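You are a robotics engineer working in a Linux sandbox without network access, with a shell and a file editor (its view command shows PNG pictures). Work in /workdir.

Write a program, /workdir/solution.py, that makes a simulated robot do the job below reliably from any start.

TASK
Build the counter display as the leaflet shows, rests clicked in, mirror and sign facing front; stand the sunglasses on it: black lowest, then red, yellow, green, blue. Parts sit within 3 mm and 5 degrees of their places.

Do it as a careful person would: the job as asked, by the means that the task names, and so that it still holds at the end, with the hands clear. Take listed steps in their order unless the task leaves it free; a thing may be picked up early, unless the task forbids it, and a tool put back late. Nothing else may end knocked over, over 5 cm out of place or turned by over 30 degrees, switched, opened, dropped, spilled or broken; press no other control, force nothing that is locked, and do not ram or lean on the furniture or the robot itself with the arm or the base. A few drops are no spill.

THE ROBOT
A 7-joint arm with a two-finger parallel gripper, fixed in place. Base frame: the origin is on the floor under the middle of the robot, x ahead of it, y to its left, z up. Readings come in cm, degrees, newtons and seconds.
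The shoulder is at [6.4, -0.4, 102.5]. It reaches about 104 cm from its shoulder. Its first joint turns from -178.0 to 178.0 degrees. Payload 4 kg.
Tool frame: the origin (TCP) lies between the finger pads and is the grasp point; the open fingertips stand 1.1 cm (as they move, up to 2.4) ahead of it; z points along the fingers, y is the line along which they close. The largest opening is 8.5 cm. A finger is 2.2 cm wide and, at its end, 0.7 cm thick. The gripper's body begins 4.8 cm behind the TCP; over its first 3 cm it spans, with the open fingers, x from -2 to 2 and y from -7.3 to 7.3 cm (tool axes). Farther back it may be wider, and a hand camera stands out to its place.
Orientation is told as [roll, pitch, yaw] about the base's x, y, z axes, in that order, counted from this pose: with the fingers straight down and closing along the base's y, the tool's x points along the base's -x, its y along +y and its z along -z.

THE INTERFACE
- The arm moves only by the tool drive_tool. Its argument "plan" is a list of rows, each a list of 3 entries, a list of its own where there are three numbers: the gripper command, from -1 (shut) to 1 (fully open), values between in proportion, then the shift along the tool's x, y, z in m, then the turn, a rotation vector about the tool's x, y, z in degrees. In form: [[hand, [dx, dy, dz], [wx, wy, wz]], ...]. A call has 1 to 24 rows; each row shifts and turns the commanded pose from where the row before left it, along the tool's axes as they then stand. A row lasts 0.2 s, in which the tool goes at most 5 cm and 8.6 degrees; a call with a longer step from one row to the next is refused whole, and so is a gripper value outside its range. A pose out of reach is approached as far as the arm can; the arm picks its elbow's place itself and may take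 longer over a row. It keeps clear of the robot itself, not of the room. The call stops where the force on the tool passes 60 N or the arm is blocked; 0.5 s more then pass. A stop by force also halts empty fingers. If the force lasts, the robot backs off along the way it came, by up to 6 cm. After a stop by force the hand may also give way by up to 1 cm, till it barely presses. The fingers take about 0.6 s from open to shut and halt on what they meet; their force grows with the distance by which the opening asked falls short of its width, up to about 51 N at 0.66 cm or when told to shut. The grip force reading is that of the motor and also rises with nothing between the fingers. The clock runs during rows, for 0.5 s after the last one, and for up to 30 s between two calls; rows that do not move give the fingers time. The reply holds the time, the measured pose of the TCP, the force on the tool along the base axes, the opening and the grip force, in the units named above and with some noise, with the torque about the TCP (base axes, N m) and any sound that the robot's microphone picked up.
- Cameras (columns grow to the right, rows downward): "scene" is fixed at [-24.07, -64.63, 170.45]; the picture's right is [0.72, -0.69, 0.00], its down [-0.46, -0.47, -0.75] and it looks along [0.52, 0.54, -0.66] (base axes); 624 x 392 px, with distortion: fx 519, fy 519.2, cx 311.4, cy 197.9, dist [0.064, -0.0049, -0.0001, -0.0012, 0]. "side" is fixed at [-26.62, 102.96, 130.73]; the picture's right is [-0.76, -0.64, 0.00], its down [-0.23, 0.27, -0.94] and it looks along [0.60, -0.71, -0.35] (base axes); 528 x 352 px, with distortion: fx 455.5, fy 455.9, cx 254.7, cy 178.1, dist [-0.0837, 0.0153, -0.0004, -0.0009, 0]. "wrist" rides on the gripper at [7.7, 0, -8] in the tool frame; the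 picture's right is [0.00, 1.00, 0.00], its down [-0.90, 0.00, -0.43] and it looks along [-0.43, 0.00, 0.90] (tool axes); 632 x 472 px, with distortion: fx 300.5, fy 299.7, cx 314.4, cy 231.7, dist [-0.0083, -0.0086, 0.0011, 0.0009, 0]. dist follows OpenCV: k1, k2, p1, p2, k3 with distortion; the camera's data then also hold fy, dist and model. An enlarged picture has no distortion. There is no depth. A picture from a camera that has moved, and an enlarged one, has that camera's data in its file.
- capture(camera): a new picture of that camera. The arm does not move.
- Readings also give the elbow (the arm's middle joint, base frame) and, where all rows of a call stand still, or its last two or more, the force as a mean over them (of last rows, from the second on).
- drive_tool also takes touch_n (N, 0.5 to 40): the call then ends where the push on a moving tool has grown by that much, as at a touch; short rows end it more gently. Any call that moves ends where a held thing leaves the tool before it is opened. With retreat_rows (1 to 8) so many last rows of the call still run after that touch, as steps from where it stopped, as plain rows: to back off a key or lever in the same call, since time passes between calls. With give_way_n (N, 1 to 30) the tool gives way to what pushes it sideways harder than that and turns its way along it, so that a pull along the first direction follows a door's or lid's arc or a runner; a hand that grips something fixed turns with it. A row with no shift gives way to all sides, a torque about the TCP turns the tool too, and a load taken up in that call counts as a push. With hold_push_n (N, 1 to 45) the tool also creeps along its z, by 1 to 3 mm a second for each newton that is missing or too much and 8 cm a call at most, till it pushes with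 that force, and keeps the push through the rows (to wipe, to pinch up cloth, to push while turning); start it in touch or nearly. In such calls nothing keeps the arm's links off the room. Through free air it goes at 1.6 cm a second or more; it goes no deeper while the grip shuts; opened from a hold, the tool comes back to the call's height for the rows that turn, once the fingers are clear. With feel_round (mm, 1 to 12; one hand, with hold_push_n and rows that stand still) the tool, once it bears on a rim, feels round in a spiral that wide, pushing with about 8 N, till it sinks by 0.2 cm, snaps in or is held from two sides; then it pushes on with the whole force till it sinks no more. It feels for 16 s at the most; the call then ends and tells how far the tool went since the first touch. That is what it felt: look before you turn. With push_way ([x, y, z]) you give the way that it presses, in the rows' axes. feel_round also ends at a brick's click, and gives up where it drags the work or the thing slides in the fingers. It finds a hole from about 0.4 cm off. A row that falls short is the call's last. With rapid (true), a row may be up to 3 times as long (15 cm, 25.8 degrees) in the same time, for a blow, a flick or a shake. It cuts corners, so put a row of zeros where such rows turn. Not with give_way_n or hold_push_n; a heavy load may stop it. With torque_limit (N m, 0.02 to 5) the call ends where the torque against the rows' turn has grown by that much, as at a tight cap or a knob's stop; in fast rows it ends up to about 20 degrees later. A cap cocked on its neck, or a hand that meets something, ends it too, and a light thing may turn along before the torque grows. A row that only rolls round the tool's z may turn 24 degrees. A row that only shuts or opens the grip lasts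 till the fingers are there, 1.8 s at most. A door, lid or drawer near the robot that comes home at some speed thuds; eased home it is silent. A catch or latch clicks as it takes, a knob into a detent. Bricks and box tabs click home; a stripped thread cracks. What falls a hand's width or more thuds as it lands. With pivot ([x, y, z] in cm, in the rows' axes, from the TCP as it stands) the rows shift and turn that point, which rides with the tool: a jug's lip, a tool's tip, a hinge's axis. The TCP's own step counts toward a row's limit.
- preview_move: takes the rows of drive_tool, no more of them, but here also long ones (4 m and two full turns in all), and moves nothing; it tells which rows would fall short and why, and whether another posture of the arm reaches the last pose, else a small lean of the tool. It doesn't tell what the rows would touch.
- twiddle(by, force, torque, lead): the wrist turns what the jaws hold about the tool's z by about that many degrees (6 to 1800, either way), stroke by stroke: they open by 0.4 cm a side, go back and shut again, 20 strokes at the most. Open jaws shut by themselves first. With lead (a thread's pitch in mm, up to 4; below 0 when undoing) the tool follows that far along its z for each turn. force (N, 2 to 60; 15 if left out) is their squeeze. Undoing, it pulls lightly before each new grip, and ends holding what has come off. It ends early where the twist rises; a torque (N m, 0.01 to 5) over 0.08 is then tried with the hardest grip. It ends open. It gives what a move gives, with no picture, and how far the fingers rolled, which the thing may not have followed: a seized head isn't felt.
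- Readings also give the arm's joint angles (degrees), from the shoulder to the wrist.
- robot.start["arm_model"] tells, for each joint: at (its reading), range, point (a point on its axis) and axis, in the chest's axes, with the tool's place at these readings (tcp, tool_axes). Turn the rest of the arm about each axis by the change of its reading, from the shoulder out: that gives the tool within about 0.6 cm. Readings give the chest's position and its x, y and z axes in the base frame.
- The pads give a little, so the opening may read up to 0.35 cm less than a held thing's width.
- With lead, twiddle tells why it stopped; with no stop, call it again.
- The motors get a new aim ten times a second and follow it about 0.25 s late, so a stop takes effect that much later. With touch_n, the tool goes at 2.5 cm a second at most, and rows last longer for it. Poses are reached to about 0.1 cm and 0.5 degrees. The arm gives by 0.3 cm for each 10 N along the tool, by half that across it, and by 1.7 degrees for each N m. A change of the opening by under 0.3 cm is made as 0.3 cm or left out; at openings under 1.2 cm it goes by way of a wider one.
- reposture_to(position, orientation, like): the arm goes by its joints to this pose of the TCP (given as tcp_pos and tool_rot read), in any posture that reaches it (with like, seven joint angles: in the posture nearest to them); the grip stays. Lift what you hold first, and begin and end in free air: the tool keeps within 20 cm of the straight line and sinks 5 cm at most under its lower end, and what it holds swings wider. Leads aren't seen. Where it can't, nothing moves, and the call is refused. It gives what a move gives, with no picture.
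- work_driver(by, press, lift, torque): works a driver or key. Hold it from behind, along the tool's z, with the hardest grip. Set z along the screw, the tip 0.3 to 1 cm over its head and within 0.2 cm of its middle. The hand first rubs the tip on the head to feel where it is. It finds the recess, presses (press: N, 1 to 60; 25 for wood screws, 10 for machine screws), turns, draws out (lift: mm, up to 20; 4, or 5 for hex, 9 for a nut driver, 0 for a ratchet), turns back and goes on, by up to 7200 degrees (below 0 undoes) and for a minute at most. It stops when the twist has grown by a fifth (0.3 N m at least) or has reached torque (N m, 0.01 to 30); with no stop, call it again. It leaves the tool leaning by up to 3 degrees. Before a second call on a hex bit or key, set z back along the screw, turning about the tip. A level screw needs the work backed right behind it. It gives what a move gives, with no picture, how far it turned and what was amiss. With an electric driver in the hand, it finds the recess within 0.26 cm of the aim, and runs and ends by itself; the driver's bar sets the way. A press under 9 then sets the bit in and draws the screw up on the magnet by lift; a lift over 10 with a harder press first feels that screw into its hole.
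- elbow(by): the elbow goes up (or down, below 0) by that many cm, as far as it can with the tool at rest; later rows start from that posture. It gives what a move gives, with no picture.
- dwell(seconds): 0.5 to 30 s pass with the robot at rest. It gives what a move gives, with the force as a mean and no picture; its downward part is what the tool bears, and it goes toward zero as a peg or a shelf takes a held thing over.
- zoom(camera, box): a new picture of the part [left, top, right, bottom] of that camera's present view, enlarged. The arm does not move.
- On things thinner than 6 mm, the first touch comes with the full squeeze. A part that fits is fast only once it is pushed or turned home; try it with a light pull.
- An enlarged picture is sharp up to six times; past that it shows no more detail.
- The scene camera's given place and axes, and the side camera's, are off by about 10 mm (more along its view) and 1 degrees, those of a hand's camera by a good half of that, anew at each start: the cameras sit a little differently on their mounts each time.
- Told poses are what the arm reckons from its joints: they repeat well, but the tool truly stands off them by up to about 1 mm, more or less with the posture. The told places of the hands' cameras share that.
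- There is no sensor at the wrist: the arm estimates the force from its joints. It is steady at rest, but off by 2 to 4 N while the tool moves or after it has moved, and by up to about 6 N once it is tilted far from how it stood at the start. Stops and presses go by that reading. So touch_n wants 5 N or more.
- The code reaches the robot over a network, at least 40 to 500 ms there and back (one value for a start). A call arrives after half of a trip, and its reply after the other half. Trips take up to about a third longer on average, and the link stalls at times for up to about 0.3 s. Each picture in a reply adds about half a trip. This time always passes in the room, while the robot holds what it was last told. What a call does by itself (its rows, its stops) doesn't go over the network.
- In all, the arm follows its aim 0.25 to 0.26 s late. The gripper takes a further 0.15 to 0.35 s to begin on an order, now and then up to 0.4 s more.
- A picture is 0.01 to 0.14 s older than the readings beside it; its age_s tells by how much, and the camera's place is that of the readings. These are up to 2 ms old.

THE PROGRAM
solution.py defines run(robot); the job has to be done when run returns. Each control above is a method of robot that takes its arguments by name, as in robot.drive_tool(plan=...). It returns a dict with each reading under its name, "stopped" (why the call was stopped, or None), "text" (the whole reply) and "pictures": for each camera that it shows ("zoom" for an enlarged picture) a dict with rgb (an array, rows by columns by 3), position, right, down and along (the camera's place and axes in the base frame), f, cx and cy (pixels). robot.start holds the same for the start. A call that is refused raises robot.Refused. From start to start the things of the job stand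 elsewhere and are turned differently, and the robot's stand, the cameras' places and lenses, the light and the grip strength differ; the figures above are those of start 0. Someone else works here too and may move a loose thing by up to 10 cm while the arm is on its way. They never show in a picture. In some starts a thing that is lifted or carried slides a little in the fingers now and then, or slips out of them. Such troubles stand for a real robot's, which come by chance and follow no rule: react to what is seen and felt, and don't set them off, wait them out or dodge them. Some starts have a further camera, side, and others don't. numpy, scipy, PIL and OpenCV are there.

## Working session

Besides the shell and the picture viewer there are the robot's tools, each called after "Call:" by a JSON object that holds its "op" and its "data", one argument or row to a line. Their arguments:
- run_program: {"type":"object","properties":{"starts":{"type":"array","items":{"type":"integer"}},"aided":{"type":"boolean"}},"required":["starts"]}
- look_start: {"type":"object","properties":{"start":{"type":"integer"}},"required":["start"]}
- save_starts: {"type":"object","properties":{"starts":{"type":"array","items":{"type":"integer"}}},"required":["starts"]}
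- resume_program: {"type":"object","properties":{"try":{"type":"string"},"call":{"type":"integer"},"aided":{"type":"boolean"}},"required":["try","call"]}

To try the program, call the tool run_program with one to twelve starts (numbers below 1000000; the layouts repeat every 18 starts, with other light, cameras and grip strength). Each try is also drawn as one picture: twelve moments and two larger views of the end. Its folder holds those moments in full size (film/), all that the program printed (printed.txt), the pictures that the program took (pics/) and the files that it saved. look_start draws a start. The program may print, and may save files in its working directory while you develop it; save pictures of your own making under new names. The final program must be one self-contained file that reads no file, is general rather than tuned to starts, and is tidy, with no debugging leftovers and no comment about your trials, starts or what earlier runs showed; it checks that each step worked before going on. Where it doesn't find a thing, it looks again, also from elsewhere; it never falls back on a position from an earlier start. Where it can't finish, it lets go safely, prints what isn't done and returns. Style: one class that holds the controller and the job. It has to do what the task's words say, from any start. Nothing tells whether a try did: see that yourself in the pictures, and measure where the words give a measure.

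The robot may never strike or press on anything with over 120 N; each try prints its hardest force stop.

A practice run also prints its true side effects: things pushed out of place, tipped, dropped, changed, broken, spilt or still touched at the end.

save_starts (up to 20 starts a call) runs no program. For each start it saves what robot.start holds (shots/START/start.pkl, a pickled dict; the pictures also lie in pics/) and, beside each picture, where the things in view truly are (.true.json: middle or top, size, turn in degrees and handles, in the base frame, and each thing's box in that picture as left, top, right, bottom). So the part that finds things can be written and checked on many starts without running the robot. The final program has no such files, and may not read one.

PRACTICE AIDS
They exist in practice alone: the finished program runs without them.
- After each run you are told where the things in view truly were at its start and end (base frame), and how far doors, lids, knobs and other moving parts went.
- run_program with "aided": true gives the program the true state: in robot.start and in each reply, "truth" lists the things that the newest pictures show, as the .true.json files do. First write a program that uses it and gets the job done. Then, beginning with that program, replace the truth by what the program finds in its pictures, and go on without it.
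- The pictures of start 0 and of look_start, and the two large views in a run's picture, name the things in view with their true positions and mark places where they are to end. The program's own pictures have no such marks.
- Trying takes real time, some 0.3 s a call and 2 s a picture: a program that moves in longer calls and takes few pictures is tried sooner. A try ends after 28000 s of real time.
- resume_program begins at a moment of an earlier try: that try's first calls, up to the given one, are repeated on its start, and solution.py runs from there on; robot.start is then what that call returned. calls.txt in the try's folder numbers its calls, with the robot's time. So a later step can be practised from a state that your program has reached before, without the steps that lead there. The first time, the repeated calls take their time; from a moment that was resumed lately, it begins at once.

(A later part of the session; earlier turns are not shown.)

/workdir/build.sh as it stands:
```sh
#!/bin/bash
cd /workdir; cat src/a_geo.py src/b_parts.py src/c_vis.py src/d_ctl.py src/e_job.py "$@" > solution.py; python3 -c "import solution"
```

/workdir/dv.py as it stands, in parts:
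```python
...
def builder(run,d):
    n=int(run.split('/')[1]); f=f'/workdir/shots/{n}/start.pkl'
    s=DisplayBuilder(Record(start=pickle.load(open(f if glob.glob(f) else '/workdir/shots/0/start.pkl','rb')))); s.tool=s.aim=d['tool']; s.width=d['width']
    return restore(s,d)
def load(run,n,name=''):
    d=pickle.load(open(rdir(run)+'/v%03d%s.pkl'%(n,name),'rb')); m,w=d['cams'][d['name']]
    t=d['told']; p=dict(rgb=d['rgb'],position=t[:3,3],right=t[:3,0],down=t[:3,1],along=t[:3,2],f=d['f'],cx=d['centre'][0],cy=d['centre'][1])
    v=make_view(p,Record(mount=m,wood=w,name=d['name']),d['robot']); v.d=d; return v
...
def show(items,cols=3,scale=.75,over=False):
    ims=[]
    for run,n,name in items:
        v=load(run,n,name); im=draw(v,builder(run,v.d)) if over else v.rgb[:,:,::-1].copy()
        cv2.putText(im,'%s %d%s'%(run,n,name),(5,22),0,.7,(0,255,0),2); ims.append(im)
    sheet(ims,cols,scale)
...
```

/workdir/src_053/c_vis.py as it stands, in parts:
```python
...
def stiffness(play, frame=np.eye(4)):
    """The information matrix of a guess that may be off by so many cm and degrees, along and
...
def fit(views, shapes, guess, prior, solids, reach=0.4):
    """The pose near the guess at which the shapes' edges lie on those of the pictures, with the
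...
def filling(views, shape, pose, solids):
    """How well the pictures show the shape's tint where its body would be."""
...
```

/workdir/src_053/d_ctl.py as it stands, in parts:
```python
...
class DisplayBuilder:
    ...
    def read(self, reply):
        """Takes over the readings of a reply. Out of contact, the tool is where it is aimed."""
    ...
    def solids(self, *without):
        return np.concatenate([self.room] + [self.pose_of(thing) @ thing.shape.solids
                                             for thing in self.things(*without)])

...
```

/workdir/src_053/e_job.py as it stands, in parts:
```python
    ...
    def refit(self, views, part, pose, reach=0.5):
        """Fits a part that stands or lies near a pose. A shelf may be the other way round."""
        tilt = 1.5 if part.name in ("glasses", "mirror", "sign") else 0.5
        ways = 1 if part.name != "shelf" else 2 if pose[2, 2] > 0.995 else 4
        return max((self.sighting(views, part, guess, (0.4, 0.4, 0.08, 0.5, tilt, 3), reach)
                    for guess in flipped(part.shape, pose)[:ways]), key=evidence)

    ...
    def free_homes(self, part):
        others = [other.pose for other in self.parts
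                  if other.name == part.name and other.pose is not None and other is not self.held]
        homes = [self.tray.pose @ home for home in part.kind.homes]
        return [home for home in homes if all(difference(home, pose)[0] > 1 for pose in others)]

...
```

Call:
{"op": "run_program", "data": {
  "starts": [67,61,78,69]
}}

```text
start 67: the program ran to its end; ended at 969 s after 575 calls; force stops 0; side effects: none; picture: runs/054_start67/film.png
truly, at the start (base frame, cm): stepped side middle [65.1, 21.2, 84.3], turned -90.0 degrees; stepped side middle [65.1, -6.2, 84.3], turned -90.0 degrees; display shelf middle [49.8, 35.5, 75.6], turned -90.0 degrees; black display sunglasses middle [68.1, -17.7, 77.3], turned -90.0 degrees; display shelf middle [55.8, 35.5, 75.6], turned -90.0 degrees; red display sunglasses middle [50.1, -17.7, 77.3], turned -90.0 degrees; display shelf middle [60.9, 32.3, 75.6], turned -87.0 degrees; yellow display sunglasses middle [74.1, -17.7, 77.3], turned -90.0 degrees; display shelf middle [67.8, 35.5, 75.6], turned -90.0 degrees; green display sunglasses middle [56.1, -17.7, 77.3], turned -90.0 degrees; display shelf middle [73.8, 35.5, 75.6], turned -90.0 degrees; blue display sunglasses middle [62.1, -17.7, 77.3], turned -90.0 degrees; display mirror middle [79.8, -21.0, 80.5], turned -90.0 degrees; name sign middle [79.8, 35.5, 76.7], turned -90.0 degrees; nose rest middle [50.3, -30.5, 77.6], turned -90.0 degrees; nose rest middle [56.3, -30.5, 77.6], turned -90.0 degrees
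truly, at the end (base frame, cm): stepped side middle [66.2, 15.8, 84.7], turned -90.0 degrees; stepped side middle [66.2, -0.6, 84.7], turned -90.0 degrees; display shelf middle [55.7, 7.6, 78.8], turned -90.0 degrees; black display sunglasses middle [55.2, 7.4, 81.4], turned -90.0 degrees; display shelf middle [74.9, 7.5, 90.0], turned -90.0 degrees; red display sunglasses middle [60.0, 7.6, 84.2], turned -90.0 degrees; display shelf middle [70.1, 7.5, 87.2], turned -90.0 degrees; yellow display sunglasses middle [64.9, 7.6, 87.0], turned -90.0 degrees; display shelf middle [60.5, 7.6, 81.6], turned -90.0 degrees; green display sunglasses middle [69.6, 7.5, 89.8], turned -89.0 degrees; display shelf middle [65.3, 7.5, 84.4], turned -90.0 degrees; blue display sunglasses middle [74.4, 7.5, 92.6], turned -89.0 degrees; display mirror middle [78.2, 7.5, 95.8], turned -90.0 degrees; name sign middle [52.1, 7.6, 77.1], turned -90.0 degrees; nose rest middle [55.6, 7.6, 80.8], turned -90.0 degrees; nose rest middle [60.4, 7.6, 83.6], turned -90.0 degrees
notes SLIP shelf t210 | SLIP shelf t355 | SLIP glasses t823 | unseated glasses 0 False t960 real 1425

start 61: the program ran to its end; ended at 884 s after 547 calls; force stops 0; side effects: none; picture: runs/054_start61/film.png
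truly, at the start (base frame, cm): stepped side middle [45.1, 31.2, 84.3], turned -90.0 degrees; stepped side middle [45.1, 3.8, 84.3], turned -90.0 degrees; display shelf middle [29.5, 47.7, 75.6], turned 89.0 degrees; black display sunglasses middle [48.1, -7.7, 77.3], turned -90.0 degrees; display shelf middle [35.8, 45.5, 75.6], turned -90.0 degrees; red display sunglasses middle [30.1, -7.7, 77.3], turned -90.0 degrees; display shelf middle [41.8, 45.5, 75.6], turned -90.0 degrees; yellow display sunglasses middle [54.1, -7.7, 77.3], turned -90.0 degrees; display shelf middle [49.0, 47.6, 75.6], turned -93.0 degrees; green display sunglasses middle [36.1, -7.7, 77.3], turned -90.0 degrees; display shelf middle [54.9, 46.0, 75.6], turned -89.0 degrees; blue display sunglasses middle [42.1, -7.7, 77.3], turned -90.0 degrees; display mirror middle [59.8, -11.0, 80.5], turned -90.0 degrees; name sign middle [59.8, 45.5, 76.7], turned -90.0 degrees; nose rest middle [30.3, -20.5, 77.6], turned -90.0 degrees; nose rest middle [36.3, -20.5, 77.6], turned -90.0 degrees
truly, at the end (base frame, cm): stepped side middle [46.3, 25.9, 84.7], turned -90.0 degrees; stepped side middle [46.4, 9.4, 84.7], turned -90.0 degrees; display shelf middle [50.2, 17.7, 87.2], turned -90.0 degrees; black display sunglasses middle [35.3, 17.4, 81.4], turned -90.0 degrees; display shelf middle [35.8, 17.6, 78.8], turned -90.0 degrees; red display sunglasses middle [40.1, 17.6, 84.2], turned -89.0 degrees; display shelf middle [40.5, 17.6, 81.6], turned -90.0 degrees; yellow display sunglasses middle [45.0, 17.6, 87.0], turned -89.0 degrees; display shelf middle [45.4, 17.7, 84.4], turned -90.0 degrees; green display sunglasses middle [49.7, 17.7, 89.8], turned -89.0 degrees; display shelf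 middle [54.9, 17.7, 90.0], turned -90.0 degrees; blue display sunglasses middle [54.5, 17.7, 92.6], turned -89.0 degrees; display mirror middle [58.4, 17.7, 95.8], turned -90.0 degrees; name sign middle [32.3, 17.6, 77.1], turned -90.0 degrees; nose rest middle [35.7, 17.6, 80.8], turned -90.0 degrees; nose rest middle [40.4, 17.6, 83.6], turned -90.0 degrees
notes  real 1362

start 78: the program ran to its end; ended at 846 s after 603 calls; force stops 0; side effects: none; picture: runs/054_start78/film.png
truly, at the start (base frame, cm): stepped side middle [60.1, 36.2, 84.3], turned -90.0 degrees; stepped side middle [60.1, 8.8, 84.3], turned -90.0 degrees; display shelf middle [44.8, 50.5, 75.6], turned -90.0 degrees; black display sunglasses middle [63.1, -2.7, 77.3], turned -90.0 degrees; display shelf middle [50.8, 50.5, 75.6], turned -90.0 degrees; red display sunglasses middle [45.1, -2.7, 77.3], turned -90.0 degrees; display shelf middle [56.8, 50.5, 75.6], turned -90.0 degrees; yellow display sunglasses middle [69.1, -2.7, 77.3], turned -90.0 degrees; display shelf middle [62.8, 50.5, 75.6], turned -90.0 degrees; green display sunglasses middle [51.1, -2.7, 77.3], turned -90.0 degrees; display shelf middle [68.8, 50.5, 75.6], turned -90.0 degrees; blue display sunglasses middle [57.1, -2.7, 77.3], turned -90.0 degrees; display mirror middle [74.8, -6.0, 80.5], turned -90.0 degrees; name sign middle [74.8, 50.5, 76.7], turned -90.0 degrees; nose rest middle [45.3, -15.5, 77.6], turned -90.0 degrees; nose rest middle [51.3, -15.5, 77.6], turned -90.0 degrees
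truly, at the end (base frame, cm): stepped side middle [61.4, 30.8, 84.7], turned -90.0 degrees; stepped side middle [61.3, 14.4, 84.7], turned -90.0 degrees; display shelf middle [70.0, 22.6, 90.0], turned -90.0 degrees; black display sunglasses middle [50.3, 22.6, 81.4], turned -90.0 degrees; display shelf middle [65.2, 22.6, 87.2], turned -90.0 degrees; red display sunglasses middle [55.1, 22.6, 84.2], turned -90.0 degrees; display shelf middle [50.8, 22.6, 78.8], turned -90.0 degrees; yellow display sunglasses middle [59.9, 22.6, 87.0], turned -90.0 degrees; display shelf middle [55.5, 22.6, 81.6], turned -90.0 degrees; green display sunglasses middle [64.7, 22.7, 89.8], turned -90.0 degrees; display shelf middle [60.4, 22.6, 84.4], turned -90.0 degrees; blue display sunglasses middle [69.5, 22.5, 92.6], turned -90.0 degrees; display mirror middle [73.3, 22.5, 95.8], turned -90.0 degrees; name sign middle [47.2, 22.6, 77.1], turned -90.0 degrees; nose rest middle [50.7, 22.6, 80.8], turned -90.0 degrees; nose rest middle [55.4, 22.6, 83.6], turned -90.0 degrees
notes nopick shelf t150 real 1304

start 69: the program ran to its end; ended at 860 s after 537 calls; force stops 0; side effects: none; picture: runs/054_start69/film.png
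truly, at the start (base frame, cm): stepped side middle [55.1, 26.2, 84.3], turned -90.0 degrees; stepped side middle [55.1, -1.2, 84.3], turned -90.0 degrees; display shelf middle [39.8, 40.5, 75.6], turned -90.0 degrees; black display sunglasses middle [58.1, -12.7, 77.3], turned -90.0 degrees; display shelf middle [45.8, 40.5, 75.6], turned -90.0 degrees; red display sunglasses middle [40.1, -12.7, 77.3], turned -90.0 degrees; display shelf middle [51.8, 40.5, 75.6], turned -90.0 degrees; yellow display sunglasses middle [64.1, -12.7, 77.3], turned -90.0 degrees; display shelf middle [57.8, 40.5, 75.6], turned -90.0 degrees; green display sunglasses middle [46.1, -12.7, 77.3], turned -90.0 degrees; display shelf middle [63.8, 40.5, 75.6], turned -90.0 degrees; blue display sunglasses middle [52.1, -12.7, 77.3], turned -90.0 degrees; display mirror middle [69.8, -16.0, 80.5], turned -90.0 degrees; name sign middle [69.8, 40.5, 76.7], turned -90.0 degrees; nose rest middle [40.3, -25.5, 77.6], turned -90.0 degrees; nose rest middle [45.1, -23.2, 75.9], turned -49.0 degrees
truly, at the end (base frame, cm): stepped side middle [56.2, 20.7, 84.7], turned -90.0 degrees; stepped side middle [56.2, 4.3, 84.7], turned -90.0 degrees; display shelf middle [45.6, 12.5, 78.8], turned -90.0 degrees; black display sunglasses middle [58.2, -12.7, 77.3], turned -90.0 degrees; display shelf middle [64.8, 12.6, 90.0], turned -90.0 degrees; red display sunglasses middle [40.2, -12.7, 77.3], turned -90.0 degrees; display shelf middle [50.4, 12.5, 81.6], turned -90.0 degrees; yellow display sunglasses middle [64.2, -12.7, 77.3], turned -90.0 degrees; display shelf middle [60.1, 12.6, 87.2], turned -90.0 degrees; green display sunglasses middle [46.2, -12.7, 77.3], turned -90.0 degrees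; display shelf middle [55.2, 12.6, 84.4], turned -90.0 degrees; blue display sunglasses middle [52.2, -12.7, 77.3], turned -90.0 degrees; display mirror middle [69.8, -16.0, 80.5], turned -90.0 degrees; name sign middle [66.5, 41.1, 75.0], turned -87.0 degrees; nose rest middle [45.5, 12.5, 80.8], turned -89.0 degrees; nose rest middle [60.0, 12.6, 89.2], turned -90.0 degrees
Not done: sign 1, mirror 1, glasses 1, glasses 2, glasses 3, glasses 4, glasses 5
notes SLIP sign t666 | nopick sign t678 | nopick sign t694 | nopick sign t712 | nopick sign t729 | nopick sign t747 | nopick sign t760 | nopick sign t778 | nopick sign t794 | nopick sign t813 | nopick sign t830 | nopick sign t849 real 1153
```

```bash
cd /workdir; awk '/MOVE t6[0-9][0-9] .*sign/{f=1} f' runs/054_start69/log.txt | cut -c1-220 | head -90
```

```text
MOVE t649 c402 sign 0 from [14.52 28.01 0.10 | 0.0 -0.0 0.0] grip 0.3 [ 0.   -2.34  2.67] dir [ 0.    0.21 -0.98] cam [-0. -1. -0.] tilts 9.0 0 cost 11.8 
   v75 t655 c404 q [  25   58   -5   52   -3   57 -115] w 2.41
   seen sign True 0.86/0.81 132 [0.15 0.09 0.00 | -0.0 0.1 -0.2] 
   picked True w 0.29 F [-0.1  0.5 -1.4]
   ! t666.1 [59.79, 34.12, 93.85] [0.5, 1.9, 0.1] w 0.0 ['stopped in row 7: the held thing left the tool; the commanded pose is now t']
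   v76 t670 c415 q [  15   34  -12   73  -13   61 -110] w 2.99
   v77 t673 c417 q [  68   29   15   92   28   44 -163] w 2.99
   v78 t675 c419 q [  54   52    8   38   13   89 -138] w 2.99
   TRAY True 0.80 1291 [0.08 -0.00 0.01 | 0.0 0.0 -0.2]
STOCK True 3 v78
  stock sign  [14.45 27.98 0.04 | 0.0 -0.2 -0.3] 
MOVE t675 c419 sign 0 from [14.45 27.98 0.04 | 0.0 -0.2 -0.3] grip 0.3 [ 0.   -2.34  2.67] dir [ 0.    0.21 -0.98] cam [-0. -1. -0.] tilts 9.0 0 cost 11.7 
   v79 t678 c421 q [  25   58   -6   52    0   57 -117] w 2.27
   seen sign False 0.11/0.04 132 [-0.35 0.01 -0.00 | -0.0 -0.1 0.4] 
   picked False w 2.27 F [-0.9  2.2  0.8]
   v80 t682 c424 q [  18   50  -12   42   -9   74 -114] w 2.27
   v81 t684 c426 q [  58   40   12   72   22   50 -152] w 2.27
   v82 t686 c428 q [  71   66   19   38   31   79 -149] w 2.27
   TRAY True 0.75 858 [-0.04 0.09 -0.02 | 0.0 0.0 -0.1]
STOCK True 3 v82
MOVE t686 c428 sign 0 from [14.47 27.84 0.06 | -0.0 -0.2 1.8] grip 0.3 [ 0.   -5.    2.65] dir [ 0.  0. -1.] cam [0. 1. 0.] tilts 9.0 0 cost 13.5 
   v83 t694 c431 q [ 22  65 -31  41  35  72  48] w 2.27
   seen sign False 0.12/0.07 153 [-0.25 -0.00 -0.00 | 0.0 -0.1 -1.6] 
   picked False w 2.27 F [-1.4  2.7  0.8]
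   v84 t699 c435 q [  8  48 -18  54  -6  68  71] w 2.27
   v85 t702 c437 q [52 33 10 86 26 42 29] w 2.27
   v86 t704 c439 q [62 63 20 29 22 90 45] w 2.27
   TRAY True 0.73 1736 [-0.03 -0.07 0.09 | 0.0 0.0 -0.0]
STOCK True 3 v86
MOVE t704 c439 sign 0 from [14.39 28.04 0.10 | -0.0 -0.3 -0.1] grip 0.3 [ 0.   -5.    2.65] dir [ 0.  0. -1.] cam [-0. -1.  0.] tilts 7.5 0 cost 10.9 
   v87 t712 c442 q [  40   65   34   39  -27   75 -111] w 2.27
   seen sign False 0.11/0.05 134 [-0.27 0.01 0.00 | -0.0 -0.1 0.2] 
   picked False w 2.27 F [-0.6  2.2 -0.3]
   v88 t715 c445 q [  29   50   24   42  -38   80 -103] w 2.27
   v89 t719 c448 q [  64   41   23   72   12   48 -146] w 2.27
   v90 t722 c450 q [  74   66   30   39   21   78 -145] w 2.27
   TRAY True 0.75 857 [0.03 0.04 -0.02 | 0.0 0.0 0.0]
STOCK True 3 v90
MOVE t722 c450 sign 0 from [14.28 28.01 0.12 | -0.0 -0.4 -0.1] grip 0.3 [ 0.   -2.42  3.01] dir [ 0.    0.21 -0.98] cam [0. 1. 0.] tilts 6.0 0 cost 10.8 
   v91 t729 c453 q [ 16  63 -34  46  25  65  52] w 2.27
   seen sign False 0.13/0.07 136 [-0.01 0.00 0.00 | -0.0 -0.0 -0.0] 
   picked False w 2.27 F [-1.5  1.7  0.5]
   v92 t734 c457 q [  9  47 -15  54  -8  68  73] w 2.27
   v93 t737 c459 q [53 33 11 85 25 42 29] w 2.27
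   v94 t739 c461 q [62 63 20 28 22 91 44] w 2.27
   TRAY True 0.73 1752 [-0.04 -0.02 0.02 | 0.0 0.0 -0.0]
STOCK True 3 v94
MOVE t739 c461 sign 0 from [14.33 27.99 0.16 | 0.0 -0.5 -0.1] grip 0.3 [ 0.   -2.42  3.01] dir [ 0.    0.21 -0.98] cam [-0. -1. -0.] tilts 6.0 0 cost 10.6 
   v95 t747 c464 q [  36   60   28   48  -35   67 -102] w 2.27
   seen sign False 0.10/0.04 134 [-0.13 0.00 0.00 | 0.0 -0.1 0.3] 
   picked False w 2.27 F [-0.7  0.4  0.9]
   v96 t750 c467 q [  30   50   24   43  -39   80 -102] w 2.27
   v97 t755 c470 q [  63   40   21   72   14   48 -147] w 2.27
   v98 t757 c472 q [  73   67   28   38   22   78 -146] w 2.27
   TRAY True 0.75 861 [0.03 -0.01 -0.03 | 0.0 0.0 0.0]
STOCK True 3 v98
MOVE t757 c472 sign 0 from [14.25 27.95 0.16 | 0.0 -0.6 0.1] grip 0.3 [ 0.   -2.38  3.02] dir [ 0.    0.31 -0.95] cam [-0. -1. -0.] tilts 6.0 0 cost 11.1 
   v99 t760 c474 q [  22   58   -6   52  -10   57 -108] w 2.27
   seen sign False 0.12/0.05 129 [-0.05 -0.01 0.00 | 0.0 -0.0 0.2] 
   picked False w 2.27 F [-1.   1.8  0.7]
   v100 t764 c477 q [  19   50   -8   42  -12   75 -112] w 2.27
   v101 t766 c479 q [  61   40   17   73   18   48 -149] w 2.27
   v102 t768 c481 q [  72   66   23   38   26   79 -148] w 2.27
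   TRAY True 0.75 860 [0.03 0.04 -0.01 | 0.0 0.0 -0.0]
STOCK True 3 v102
MOVE t768 c481 sign 0 from [14.24 27.90 0.18 | 0.0 -0.6 -0.1] grip 0.3 [ 0.   -2.38  3.02] dir [ 0.    0.31 -0.95] cam [0. 1. 0.] tilts 7.5 0 cost 11.3 
   v103 t778 c485 q [ 17  57 -17  56   2  53  66] w 2.27
   seen sign False 0.13/0.09 136 [-0.06 0.02 0.00 | 0.0 -0.0 0.1] 
   picked False w 2.27 F [ 0.   1.6 -0.4]
   v104 t781 c488 q [  7  48 -22  54  -3  68  70] w 2.27
   v105 t783 c490 q [49 32  4 86 30 43 25] w 2.27
   v106 t786 c492 q [62 63 16 29 26 90 43] w 2.27
   TRAY True 0.74 1757 [-0.03 -0.03 0.06 | 0.0 0.0 0.0]
STOCK True 3 v106
MOVE t786 c492 sign 0 from [14.30 27.90 0.20 | 0.1 -0.6 -0.1] grip 0.3 [ 0.   -4.84  2.67] dir [ 0.    0.21 -0.98] cam [-0. -1. -0.] tilts 7.5 0 cost 12.1 
   v107 t794 c495 q [ 35  57  24  55 -32  61 -99] w 2.27
   seen sign False 0.11/0.04 132 [-0.20 0.01 0.00 | -0.0 -0.1 0.2] 
   picked False w 2.27 F [-1.1  2.3  0.8]
   v108 t798 c498 q [  29   50   22   43  -37   79 -103] w 2.27
   v109 t802 c501 q [  64   40   23   73   12   48 -145] w 2.27
   v110 t804 c503 q [  74   67   29   39   21   78 -146] w 2.27
   TRAY True 0.75 866 [0.00 -0.00 -0.03 | 0.0 0.0 0.0]
STOCK True 3 v110
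MOVE t804 c503 sign 0 from [14.23 27.84 0.21 | 0.1 -0.6 -0.0] grip 0.3 [ 0.   -4.84  2.67] dir [ 0.    0.21 -0.98] cam [0. 1. 0.] tilts 7.5 0 cost 11.9 
   v111 t813 c507 q [ 20  57 -14  54   5  56  62] w 2.27
   seen sign False 0.11/0.08 152 [-0.04 -0.03 0.00 | 0.0 -0.0 0.3] 
   picked False w 2.27 F [0.3 1.2 0.3]
   v112 t816 c510 q [  6  48 -22  54  -3  67  70] w 2.27
   v113 t819 c512 q [49 32  4 86 30 43 26] w 2.27
   v114 t821 c514 q [61 63 15 28 26 91 43] w 2.27
```

```bash
cd /workdir && export OMP_NUM_THREADS=1 && cat > t40.py <<'E'
exec(open('dv.py').read())
run='054/69'
show([(run,n,'') for n in (75,76,77,78,79,80)],3,.75,True)
V=[load(run,n) for n in (76,77,78)]
s=builder(run,V[-1].d); p=[q for q in s.parts if q.name=='sign'][0]
h=s.free_homes(p)[0]
f=s.refit(V,p,h); print(f.support,f.weakest,f.count,filling(V,p.shape,f.pose,s.solids(s.tray)[len(s.room):]))
for v in V:
    g=fit([v],[p.shape],f.pose,stiffness((.001,)*6),s.solids(p),.1); print(g.support,g.weakest,g.count)
E
python3 t40.py; sed -n 1,420p src/c_vis.py
```

```text
0.4433949364903822 0.12531278405127147 177 0.11111111111111113
0.2658693658498165 0.12262001631639936 47
0.44624348273234776 0.16080588173478944 63
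0.5663223846080561 0.24453956687266667 67


# ---------------------------------------------------------------------------- vision

CELL = 0.25
COARSE = 4
FLAT_PLAY = (0.6, 0.6, 0.08, 0.3, 0.3, 8)
CORNERS = np.array(list(itertools.product((-1, 1), (-1, 1), (-1, 1), [1])))
INNER = np.array(list(itertools.product((-0.6, 0, 0.6), repeat=3)))
RIMS = np.linspace(*box_edges(-1, 1, -1, 1, -1, 1).swapaxes(0, 1), 9).reshape(-1, 3)


def camera_pose(picture):
    axes = np.array([picture["right"], picture["down"], picture["along"]]).T
    pose = shift(*picture["position"])
    pose[:3, :3] = Rotation.from_matrix(axes).as_matrix()
    return pose


def make_view(picture, camera, robot):
    """A pinhole picture, ready for measuring, with the boxes of the robot that may be in it."""
    told = camera_pose(picture)
    smooth = cv2.GaussianBlur(picture["rgb"].astype(np.float32), (0, 0), 0.8)
    lines = cv2.blur(smooth, (1, 5))
    grain = np.median(np.linalg.norm(lines[:, 2:] - lines[:, :-2], axis=2)) / 2
    return Record(rgb=picture["rgb"], smooth=smooth, grain=grain, told=told, pose=told @ camera.mount,
                  f=picture["f"], centre=np.array([picture["cx"], picture["cy"]]), robot=robot, camera=camera,
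                  heed=np.ones(smooth.shape[:2], np.float32))


def tones(rgb):
    """Brightness, redness and yellowness as logarithms. Shadows hardly change the last two, and
    highlights on wood hardly change the redness."""
    red, green, blue = np.moveaxis(np.log(rgb + 6), -1, 0)
    return np.stack([(red + green + blue) / 3, red - 1.5 * green + 0.5 * blue, green - blue], -1)


def likeness(rgb, tint, wood):
    """How well colours match a tint, from 0 to 1."""
    relative = tones(rgb) - wood
    inside = [np.minimum(relative - span[0::2], span[1::2] - relative) / (0.3, 0.04, 0.1) for span in tint]
    return np.clip(np.min(inside, -1).max(0) + 0.5, 0, 1)


def project(view, points):
    """Pixels and depths of points."""
    local = (points - view.pose[:3, 3]) @ view.pose[:3, :3]
    depth = np.maximum(local[..., 2], 0.1)
    return local[..., :2] / depth[..., None] * view.f + view.centre, depth


def in_picture(view, pixels, border=3):
    size = np.array(view.rgb.shape[1::-1])
    return ((pixels > border) & (pixels < size - 1 - border)).all(-1)


def sample(image, pixels):
    return cv2.remap(image, pixels.astype(np.float32), None, cv2.INTER_LINEAR,
                     borderMode=cv2.BORDER_REPLICATE)


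def visible(view, points, solids):
    pixels, depth = project(view, points)
    seen = in_picture(view, pixels) & (depth > 3)
    seen[seen] = ~hidden(view.pose[:3, 3], points[seen], np.concatenate([solids, view.robot]))
    return seen


def edge_samples(view, shape, pose, solids, spacing=6):
    """Points on the visible edges of a shape, in its frame, with their edges' directions."""
    ends, depth = project(view, apply(pose, shape.edges))
    length = np.linalg.norm(ends[:, 1] - ends[:, 0], axis=1)
    counts = np.where((length > 5) & (depth > 1).any(1), np.clip(length / spacing, 1, 250), 0)
    counts = counts.astype(int)
    edge = np.repeat(np.arange(len(counts)), counts)
    share = (np.arange(len(edge)) - np.repeat(np.cumsum(counts) - counts, counts) + 0.5)
    way = shape.edges[edge, 1] - shape.edges[edge, 0]
    points = shape.edges[edge, 0] + way * (share / counts[edge])[:, None]
    seen = visible(view, apply(pose, points), solids)
    return points[seen], way[seen] / np.linalg.norm(way[seen], axis=1, keepdims=True)


def unexplained(view, things, solids):
    """The view, with little heed paid to the edges that belong to these things."""
    heed = view.heed.copy()
    for thing in things:
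        points = edge_samples(view, thing.shape, thing.pose, solids, 3)[0]
        for pixel, depth in zip(*project(view, apply(thing.pose, points))):
            cv2.circle(heed, pixel.round().astype(int).tolist(), int(0.08 * view.f / depth + 1.5), 0.05, -1)
    return altered(view, heed=heed)


def edge_candidates(view, shape, pose, solids, reach):
    """For points on a shape's edges, the picture's edges within reach that border on its tint."""
    points, ways = edge_samples(view, shape, pose, solids)
    if not len(points):
        return None
    pixels, depth = project(view, apply(pose, points))
    along = project(view, apply(pose, points + 0.01 * ways))[0] - pixels
    along /= np.maximum(np.linalg.norm(along, axis=1, keepdims=True), 1e-9)
    across = along[:, ::-1] * (-1, 1)
    span = int(np.clip(reach * view.f / np.median(depth), 3, 70)) + 3
    steps = np.arange(-span, span + 1)
    line = pixels[:, None] + steps[:, None] * across[:, None]
    profile = sum(sample(view.smooth, line + offset * along[:, None])
                  for offset in (-2.4, -1.2, 0, 1.2, 2.4)) / 5
    slope = np.linalg.norm(profile[:, 3:-1] - profile[:, 1:-3], axis=2) / 2
    before, here, after = slope[:, :-2], slope[:, 1:-1], slope[:, 2:]
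    contrast = (here - 2 * view.grain) / (profile[:, 3:-3].mean(2) + 25)
    peak = (here > before) & (here >= after) & (contrast > 0.008)
    offsets = steps[3:-3] + 0.5 * (before - after) / np.minimum(before - 2 * here + after, -1e-9)
    strength = np.where(peak, np.clip(contrast / 0.08, 0.05, 1) ** 0.7, 0) * sample(view.heed, line[:, 3:-3])
    if view.camera.wood is not None:
        match = likeness(profile, shape.tint, view.camera.wood)
        left, right = np.maximum(match[:, :-6], match[:, 1:-5]), np.maximum(match[:, 5:-1], match[:, 6:])
        eye, aside = view.pose[:3, 3], across @ view.pose[:3, :2].T * (2 * depth / view.f)[:, None]
        body = [hidden(eye, 2 * (apply(pose, points) + way) - eye, pose @ shape.solids, 0)[:, None]
                for way in (-aside, aside)]
        outline = np.where(body[0], left * (1 - 0.75 * right), right * (1 - 0.75 * left))
        strength *= 0.04 + 0.96 * np.where(body[0] == body[1], np.maximum(left, right), outline)
    return Record(view=view, points=points, pixels=pixels, across=across, strength=strength,
                  offsets=np.where(peak, offsets, 0), scale=depth / view.f)


def edge_pull(found, pose, blur):
    """Normal equations for a small move of the shape (first six) and of the camera (last six),
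    and for each edge point how well an edge of the picture bears it out."""
    view = found.view
    world = apply(pose, found.points)
    pixels, depth = project(view, world)
    miss = found.offsets - ((pixels - found.pixels) * found.across).sum(1)[:, None]
    sigma = np.maximum(blur / found.scale, 0.9)[:, None]
    share = found.strength * np.exp(-0.5 * (miss / sigma) ** 2)
    share /= share.sum(1, keepdims=True) + 0.12
    weight = share.sum(1)
    normal = np.c_[found.across, -((pixels - view.centre) * found.across).sum(1) / view.f]
    own = normal @ view.pose[:3, :3].T @ pose[:3, :3]
    local = (world - view.pose[:3, 3]) @ view.pose[:3, :3]
    slopes = np.c_[own, np.cross(found.points, own), -normal, -np.cross(local, normal)]
    trust = 0.15 / (0.05 ** 2 + found.scale ** 2 + blur ** 2)
    pull = (share * miss).sum(1) * depth / view.f
    return slopes.T @ (slopes * (weight * trust)[:, None]), slopes.T @ (pull * trust), weight, own


def twist(vector):
    return shift(*vector[:3]) @ spin(vector[3:])


def untwist(pose):
    return np.r_[pose[:3, 3], rotation_vector(pose)]


def stiffness(play, frame=np.eye(4)):
    """The information matrix of a guess that may be off by so many cm and degrees, along and
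    about the axes of a frame that is given in the guess's own."""
    back = inverse(frame)
    change = np.kron(np.eye(2), back[:3, :3])
    change[:3, 3:] = np.cross(back[:3, 3], back[:3, :3].T).T
    return change.T @ np.diag(1 / np.r_[play[:3], np.radians(play[3:])] ** 2) @ change


def level_stiffness(play, shape, pose):
    """The same, with the play counted along level axes through the middle of the shape."""
    middle = apply(pose, shape.edges.reshape(-1, 3)).mean(0)
    return stiffness(play, inverse(pose) @ shift(*middle))


def gather(views, shapes, pose, solids, reach):
    solids = np.concatenate([solids] + [pose @ shape.solids for shape in shapes])
    found = [edge_candidates(view, shape, pose, solids, reach) for view in views for shape in shapes]
    return [item for item in found if item]


def fit(views, shapes, guess, prior, solids, reach=0.4):
    """The pose near the guess at which the shapes' edges lie on those of the pictures, with the
    share of visible edge that was found and the number of visible edge points."""
    pose = guess
    for distance in (reach, min(reach, max(reach / 2.5, 0.2)), 0.1):
        found = gather(views, shapes, pose, solids, distance)
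        if not found:
            return Record(pose=guess, support=0.0, weakest=0.0, count=0)
        for blur in np.geomspace(distance / 2, distance / 5, 6):
            pulls = [edge_pull(item, pose, blur) for item in found]
            information = prior + sum(pull[0][:6, :6] for pull in pulls)
            push = sum(pull[1][:6] for pull in pulls) - prior @ untwist(inverse(guess) @ pose)
            pose = pose @ twist(np.linalg.solve(information, push))
    weights, normals = (np.concatenate([pull[index] for pull in pulls]) for index in (2, 3))
    normals /= np.linalg.norm(normals, axis=1, keepdims=True)
    weakest = eigvalsh(normals.T * weights @ normals + 2 * weights.mean() * np.eye(3),
                       normals.T @ normals + 2 * np.eye(3))[0]
    return Record(pose=pose, support=weights.mean(), weakest=weakest, count=len(weights))


def best_of(finds):
    return max(finds, key=lambda found: found.support + found.weakest)


def evidence(found):
    """Ranks fits that show different edges of a shape: each edge point counts for or against."""
    return (found.support + found.weakest / 2 - 0.4) * found.count


def hunt(views, shape, pose, prior, solids, tries=30):
    """The best of many fits that begin anywhere within the prior's play round a pose."""
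    draws = np.random.default_rng(0).multivariate_normal(np.zeros(6), np.linalg.inv(prior), tries)
    return best_of(fit(views, [shape], pose @ twist(draw), prior, solids, 0.8) for draw in draws)


def calibrate(views, shapes, guess, solids, mount, reaches, rise):
    """Finds the camera's true seat on the hand, and the pose of level shapes whose height is
    known to within rise, from several views."""
    pose, pulls = guess, []
    prior = np.diag(1 / np.r_[5, 5, rise, np.radians([0.01, 0.01, 5]), [0.4] * 3, np.radians([0.6] * 3)] ** 2)
    for distance in reaches:
        for view in views:
            view.pose = view.told @ mount
        found = gather(views, shapes, pose, solids, distance)
        for blur in np.geomspace(distance / 2, distance / 5, 6):
            pulls = [edge_pull(item, pose, blur) for item in found]
            offset = np.r_[untwist(inverse(guess) @ pose), untwist(mount)]
            step = np.linalg.solve(prior + sum(pull[0] for pull in pulls),
                                   sum(pull[1] for pull in pulls) - prior @ offset)
            pose, mount = pose @ twist(step[:6]), mount @ twist(step[6:])
            for view in views:
                view.pose = view.told @ mount
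    return pose, mount, np.concatenate([pull[2] for pull in pulls] + [[0]]).mean()


def on_plane(view, pixels, height):
    """Where the rays through these pixels meet the level plane at this height."""
    rays = np.c_[(pixels - view.centre) / view.f, np.ones(len(pixels))] @ view.pose[:3, :3].T
    eye = view.pose[:3, 3]
    return eye + rays * ((height - eye[2]) / np.minimum(rays[:, 2], -0.05))[:, None]


def uncovered(view, solids):
    """A mask of the pixels that neither the solids nor the robot cover."""
    free = np.ones(view.rgb.shape[:2], np.uint8)
    for corners in np.concatenate([solids, view.robot])[:, :3] @ CORNERS.T:
        outline, distance = project(view, corners.T)
        if distance.min() > 1:
            cv2.fillConvexPoly(free, cv2.convexHull(outline.round().astype(np.int32)), 0)
    return free


def base_guesses(view):
    """Poses of the dark, colourless rectangles in a view that have the base's proportions."""
    bright, _, yellow = np.moveaxis(tones(cv2.GaussianBlur(view.smooth, (0, 0), 1.5)), -1, 0)
    free = cv2.erode(uncovered(view, view.robot), np.ones((9, 9), np.uint8))
    eye, guesses = view.pose[:3, 3], []
    for darker, paler in itertools.product((0.35, 0.6, 0.85, 1.1), (0.12, 0.25)):
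        mask = (bright < np.percentile(bright, 70) - darker) & (yellow < np.percentile(yellow, 90) - paler)
        mask = cv2.morphologyEx(mask * free, cv2.MORPH_OPEN, np.ones((9, 9), np.uint8))
        for contour in cv2.findContours(mask, cv2.RETR_EXTERNAL, cv2.CHAIN_APPROX_NONE)[0]:
            pixels = contour[:, 0].astype(float)
            if cv2.contourArea(contour) < 3000 or not in_picture(view, pixels).all():
                continue
            flat = on_plane(view, pixels, eye[2] - 50)[:, :2].astype(np.float32)
            middle, size, angle = cv2.minAreaRect(flat)
            if not 1.35 < max(size) / min(size) < 1.75 or cv2.contourArea(flat) < 0.8 * np.prod(size):
                continue
            angle = (angle + (90 if size[0] < size[1] else 0) + 90) % 180 - 90
            centre = eye + (np.r_[middle, eye[2] - 50] - eye) * np.sqrt(29 * 19 / np.prod(size))
            guesses.append(shift(*centre) @ turn("z", angle) @ inverse(BASE_SEAT))
    return guesses


def plan_view(views, frame, height, tint, solids):
    """A map of how well the level plane at this height in the frame matches the tint, leaving out
    what the solids hide or cover. Gives the map, the weights and the place of each cell."""
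    cells = np.stack(np.meshgrid(np.arange(-24, 22, CELL), np.arange(-50, 50, CELL), [height],
                                 indexing="ij"), -1)[:, :, 0]
    total, weight = np.zeros((2,) + cells.shape[:2], np.float32)
    for view in views:
        pixels, depth = project(view, apply(frame, cells))
        seen = sample(uncovered(view, solids), pixels) * in_picture(view, pixels) * (view.f / depth) ** 2
        total += seen * likeness(sample(view.smooth, pixels), tint, view.camera.wood)
        weight += seen
    return total / np.maximum(weight, 1e-6), weight > 0, cells


def flat_guesses(views, frame, shape, stance, solids, limit):
    """Poses at which a part that lies on the frame's floor in this stance would fill a patch of its tint."""
    corners = (stance @ shape.solids)[:, :3] @ CORNERS.T
    match, seen, cells = plan_view(views, frame, 0.55 * corners[:, 2].max(), shape.body, solids)
    match = np.where(seen, match, 0.25).astype(np.float32)
    radius = np.linalg.norm(corners[:, :2], axis=1).max()
    half = int(radius / CELL) + 4
    best, angles = np.zeros_like(match), np.zeros_like(match)
    for angle in np.linspace(0, 360, 4 * int(2.5 * radius + 2), endpoint=False):
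        inside = np.zeros((2 * half + 1,) * 2, np.uint8)
        for box in turn("z", angle)[:2, :3] @ corners:
            outline = (16 * (box.T[:, ::-1] / CELL + half)).astype(np.int32)
            cv2.fillConvexPoly(inside, cv2.convexHull(outline), 1, shift=4)
        ring = cv2.dilate(inside, np.ones((5, 5), np.uint8)) - inside
        score = cv2.filter2D(match, -1, inside / inside.sum() - 0.6 * ring / ring.sum())
        angles[score > best] = angle
        best = np.maximum(best, score)
    best[(np.abs(cells[..., 0] + 1.5) > 18.5) | (np.abs(cells[..., 1]) > 43)] = 0
    top = (best == cv2.dilate(best, np.ones((9, 9), np.uint8))) & (best > 0.3)
    peaks = sorted(zip(*np.nonzero(top)), key=lambda cell: -best[cell])[:limit]
    return [frame @ shift(*cells[cell][:2], 0) @ turn("z", angles[cell] + flip) @ stance
            for cell in peaks for flip in (0, 180)]


def colours_at(view, points):
    return sample(view.smooth, project(view, points)[0][None])[0] if len(points) else np.zeros((0, 3))


def tint_at(view, points, tint):
    return likeness(colours_at(view, points), tint, view.camera.wood)


def agreement(view, pans, things, solids_without):
    """For each small turn of the camera, how well the things show their tints where they should."""
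    scores = np.zeros(len(pans))
    for thing in things:
        points = np.concatenate([apply(thing.pose @ box, RIMS) for box in grown(thing.shape.solids, -0.3)])
        points = points[visible(view, points, solids_without(thing))]
        if len(points) > 20:
            local = apply(inverse(view.pose), points)
            turned = apply(view.pose, (local @ np.array(pans)[:, :3, :3]).reshape(-1, 3))
            pixels = project(view, turned)[0].reshape(len(pans), -1, 2)
            scores += likeness(sample(view.smooth, pixels), thing.shape.tint, view.camera.wood).mean(1)
    return scores


def surplus(view, tint, solids, breadth):
    """For a coarse grid of pixels: how much better they match the tint than their surroundings of
    this breadth and the known solid behind them do, and the depth of that solid."""
    match = likeness(view.smooth[::COARSE, ::COARSE], tint, view.camera.wood)
    pixels = COARSE * np.indices(match.shape).reshape(2, -1).T[:, ::-1]
    ends = apply(view.pose, np.c_[(pixels - view.centre) / view.f, np.ones(len(pixels))])
    depths = np.array([first_hit(view.pose[:3, 3], ends, solid[None]) for solid in [*solids, *view.robot]])
    owner, depth = depths.argmin(0).reshape(match.shape), depths.min(0).reshape(match.shape)
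    span = int(breadth * view.f / np.median(depth[np.isfinite(depth)]) / COARSE)
    broad = cv2.morphologyEx(match, cv2.MORPH_OPEN, np.ones((span, span), np.uint8))
    gain = np.zeros_like(match)
    for index in np.unique(owner[np.isfinite(depth)]):
        own = (owner == index) & np.isfinite(depth)
        gain[own] = match[own] - np.maximum(broad[own], max(match[own].mean(), 0.5))
    return np.dstack([gain, np.minimum(depth, 1e3)]).astype(np.float32)


def skin_of(shape, count, random):
    """Points spread evenly over a shape's faces, with the faces' normals."""
    faces = [(box, axis, side) for box in shape.solids for axis in range(3) for side in (-1, 1)]
    areas = np.array([abs(np.linalg.det(box)) / np.linalg.norm(box[:3, axis]) for box, axis, _ in faces])
    points, normals = [], []
    for index in np.searchsorted(np.cumsum(areas) / areas.sum(), (np.arange(count) + 0.5) / count):
        box, axis, side = faces[index]
        points.append(apply(box, np.insert(random.uniform(-1, 1, 2), axis, side)))
        normals.append(side * box[:3, axis] / np.linalg.norm(box[:3, axis]))
    return np.array(points), np.array(normals)


def loose_guesses(views, frame, shape, solids):
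    """Poses, at any height and slant, at which a shape would best cover a patch of its tint that
    the known solids don't account for. Random first guesses are improved by random steps."""
    def gains(view, known, points):
        pixels, depth = project(view, points)
        gain, behind = np.moveaxis(sample(known, pixels / COARSE), -1, 0)
        return gain * (depth < behind + 0.3) * in_picture(view, pixels)

    def scores(poses):
        axes = poses[:, :3, :3].swapaxes(1, 2)
        points, facing, total = skin @ axes + poses[:, None, :3, 3], normals @ axes, 0
        for view, known in zip(views, maps):
            rays = view.pose[:3, 3] - points
            area = np.maximum((rays * facing).sum(-1), 0) / np.linalg.norm(rays, axis=-1)
            total += (area * gains(view, known, points)).sum(1)
        return total

    def placed(places, turns):
        poses = np.tile(np.eye(4), (len(places), 1, 1))
        poses[:, :3, 3], poses[:, :3, :3] = places, Rotation.from_rotvec(turns).as_matrix()
        return poses

    random = np.random.default_rng(0)
    skin, normals = skin_of(shape, 120, random)
    breadth = max(6, np.median(np.ptp(skin, axis=0)))
    maps = [surplus(view, shape.body, solids, breadth) for view in views]
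    if len(shape.body) > len(shape.tint):
        for view, known in zip(views, maps):
            known[..., 0] += 3 * np.maximum(surplus(view, shape.tint, solids, breadth)[..., 0], 0)
    middle = (skin.min(0) + skin.max(0)) / 2
    skin -= middle
    spots = apply(frame, random.uniform((-20, -44, 0), (18, 44, 22), (1000, 400, 3)))
    merit = sum(gains(view, known, spots) for view, known in zip(views, maps))
    spots = spots.reshape(-1, 3)[np.argsort(-merit.ravel())[:500]].repeat(16, 0)
    poses = placed(spots, Rotation.random(len(spots), 0).as_rotvec())
    arms = np.sqrt(skin.var(0).sum() - skin.var(0))
    for size, kept in zip(np.geomspace(1.0, 0.1, 24), np.geomspace(80, 12, 24).astype(int)):
        poses = poses[np.argsort(-scores(poses))[:kept]]
        steps = random.normal(0, size, (kept * 30, 6)) * (random.random((kept * 30, 6)) < 0.5)
        steps[::30] = 0
        trials = poses.repeat(30, 0) @ placed(steps[:, :3], steps[:, 3:] / arms)
        poses = trials[30 * np.arange(kept) + scores(trials).reshape(kept, 30).argmax(1)]
    distinct = []
    for pose in poses[np.argsort(-scores(poses))]:
        if all(max(np.divide(difference(pose, other), (1, 20))) > 1 for other in distinct):
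            distinct.append(pose)
    return [pose @ shift(*-middle) for pose in distinct[:4]]


def flipped(shape, pose):
    """A pose, and those in which the shape is turned over about one of its axes."""
    return [pose] + [pose @ about(shape.pivot, turn(axis, 180)) for axis in "zyx"]


def filling(views, shape, pose, solids):
    """How well the pictures show the shape's tint where its body would be."""
    points = np.concatenate([apply(pose @ box, INNER) for box in shape.solids])
    bulk = np.repeat(np.abs(np.linalg.det(shape.solids)), len(INNER))
    total = weight = 0.0
    for view in views:
        seen = visible(view, points, solids)
        total += tint_at(view, points[seen], shape.body) @ bulk[seen]
        weight += bulk[seen].sum()
    return total / max(weight, 1e-9)
```

View /workdir/v/a.png

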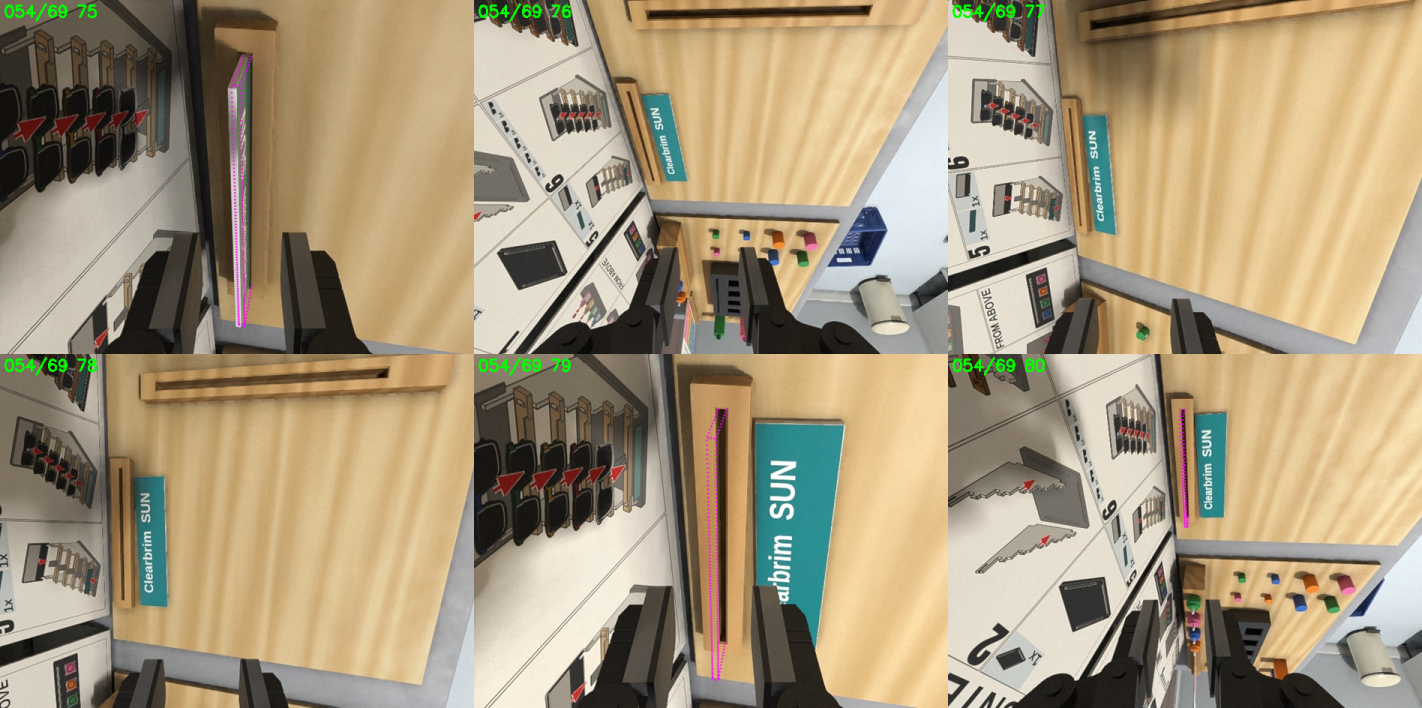

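```bash
cd /workdir && cat > solution.py <<'E'
def run(robot):
    print(robot.start['t'], robot.start['tcp_pos'])
E
head -5 runs/054_start67/calls.txt | cut -c1-300; ls runs/054_start67 | grep -v '^v[0-9]\|^s_'
```

```text
1 1.9 s drive_tool
2 9.1 s reposture_to
3 11.9 s drive_tool
4 12.2 s zoom
5 16.5 s drive_tool
calls.txt
film
film.png
log.txt
moves.txt
pics
printed.txt
solution.py
start.pkl
```

Call:
{"op": "resume_program", "data": {
  "try": "053_start67",
  "call": 280
}}

```text
start 67: the program ran to its end; ended at 662 s after 0 calls; force stops 0; side effects: none; picture: runs/055_start67/film.png
truly, at the start (base frame, cm): stepped side middle [65.1, 21.2, 84.3], turned -90.0 degrees; stepped side middle [65.1, -6.2, 84.3], turned -90.0 degrees; display shelf middle [49.8, 35.5, 75.6], turned -90.0 degrees; black display sunglasses middle [68.1, -17.7, 77.3], turned -90.0 degrees; display shelf middle [55.8, 35.5, 75.6], turned -90.0 degrees; red display sunglasses middle [50.1, -17.7, 77.3], turned -90.0 degrees; display shelf middle [60.9, 32.3, 75.6], turned -87.0 degrees; yellow display sunglasses middle [74.1, -17.7, 77.3], turned -90.0 degrees; display shelf middle [67.8, 35.5, 75.6], turned -90.0 degrees; green display sunglasses middle [56.1, -17.7, 77.3], turned -90.0 degrees; display shelf middle [73.8, 35.5, 75.6], turned -90.0 degrees; blue display sunglasses middle [62.1, -17.7, 77.3], turned -90.0 degrees; display mirror middle [79.8, -21.0, 80.5], turned -90.0 degrees; name sign middle [79.8, 35.5, 76.7], turned -90.0 degrees; nose rest middle [50.3, -30.5, 77.6], turned -90.0 degrees; nose rest middle [56.3, -30.5, 77.6], turned -90.0 degrees
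truly, at the end (base frame, cm): stepped side middle [66.1, 15.7, 84.7], turned -90.0 degrees; stepped side middle [66.2, -0.7, 84.7], turned -90.0 degrees; display shelf middle [55.5, 7.5, 78.8], turned -90.0 degrees; black display sunglasses middle [68.2, -17.7, 77.3], turned -90.0 degrees; display shelf middle [55.8, 35.6, 75.6], turned -90.0 degrees; red display sunglasses middle [50.2, -17.7, 77.3], turned -90.0 degrees; display shelf middle [69.9, 7.5, 87.2], turned -90.0 degrees; yellow display sunglasses middle [74.2, -17.7, 77.3], turned -90.0 degrees; display shelf middle [60.3, 7.5, 81.6], turned -90.0 degrees; green display sunglasses middle [56.2, -17.7, 77.3], turned -90.0 degrees; display shelf middle [65.2, 7.5, 84.4], turned -90.0 degrees; blue display sunglasses middle [62.2, -17.7, 77.3], turned -90.0 degrees; display mirror middle [79.8, -21.0, 80.5], turned -90.0 degrees; name sign middle [79.8, 35.5, 76.7], turned -90.0 degrees; nose rest middle [50.3, -30.5, 77.6], turned -90.0 degrees; nose rest middle [56.3, -30.5, 77.6], turned -90.0 degrees
661.6 [42.54, 31.65, 97.07]
```

```bash
cd /workdir && ./build.sh; ls -R runs/055_start67 | head -40; ls runs/053_start67; wc -l runs/055_start67/calls.txt; awk '$2>315' runs/055_start67/calls.txt | awk '{printf "%s:%s%s ", $1,$2,substr($4,1,1)}'
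```

```text
runs/055_start67:
calls.txt
film
film.png
printed.txt
solution.py

runs/055_start67/film:
00_0s.png
01_30s.png
02_60s.png
03_110s.png
04_141s.png
05_179s.png
06_213s.png
07_266s.png
08_338s.png
09_445s.png
10_530s.png
11_662s.png
280 runs/055_start67/calls.txt
171:315.3d 172:317.0d 173:320.2d 174:320.5z 175:321.2z 176:321.6z 177:337.6d 178:339.8d 179:340.2z 180:343.8d 181:345.1d 182:346.3d 183:346.6z 184:348.6d 185:350.2d 186:353.4d 187:354.9d 188:357.6d 189:358.0z 190:360.8d 191:361.1z 192:364.0d 193:364.3z 194:389.5d 195:389.8z 196:393.5d 197:394.7d 198:395.9d 199:396.1z 200:399.8d 201:401.4d 202:403.7d 203:404.1z 204:407.0d 205:407.3z 206:410.2d 207:410.5z 208:427.3d 209:429.1d 210:429.4z 211:445.4d 212:447.0d 213:447.4z 214:451.0d 215:452.2d 216:453.5d 217:454.6d 218:455.9d 219:456.3z 220:460.0d 221:461.7d 222:464.2d 223:464.6z 224:467.6d 225:467.9z 226:470.8d 227:471.1z 228:488.3d 229:490.1d 230:490.5z 231:502.9d 232:504.9e 233:505.4z 234:507.4d 235:509.6d 236:509.9z 237:512.6d 238:513.0z 239:515.6d 240:515.9z 241:530.5d 242:530.8z 243:546.9d 244:548.5d 245:548.9z 246:551.1d 247:553.4d 248:553.7z 249:556.6d 250:557.0z 251:559.9d 252:560.2z 253:579.9d 254:581.7d 255:582.0z 256:594.5d 257:594.9z 258:597.8d 259:600.3d 260:600.6z 261:603.3d 262:603.6z 263:606.2d 264:606.6z 265:622.8d 266:623.1z 267:639.5d 268:641.4d 269:641.8z 270:645.4d 271:646.6d 272:647.8d 273:649.0d 274:650.3d 275:650.6z 276:654.2d 277:655.8d 278:658.4d 279:658.7z 280:661.6d 
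```

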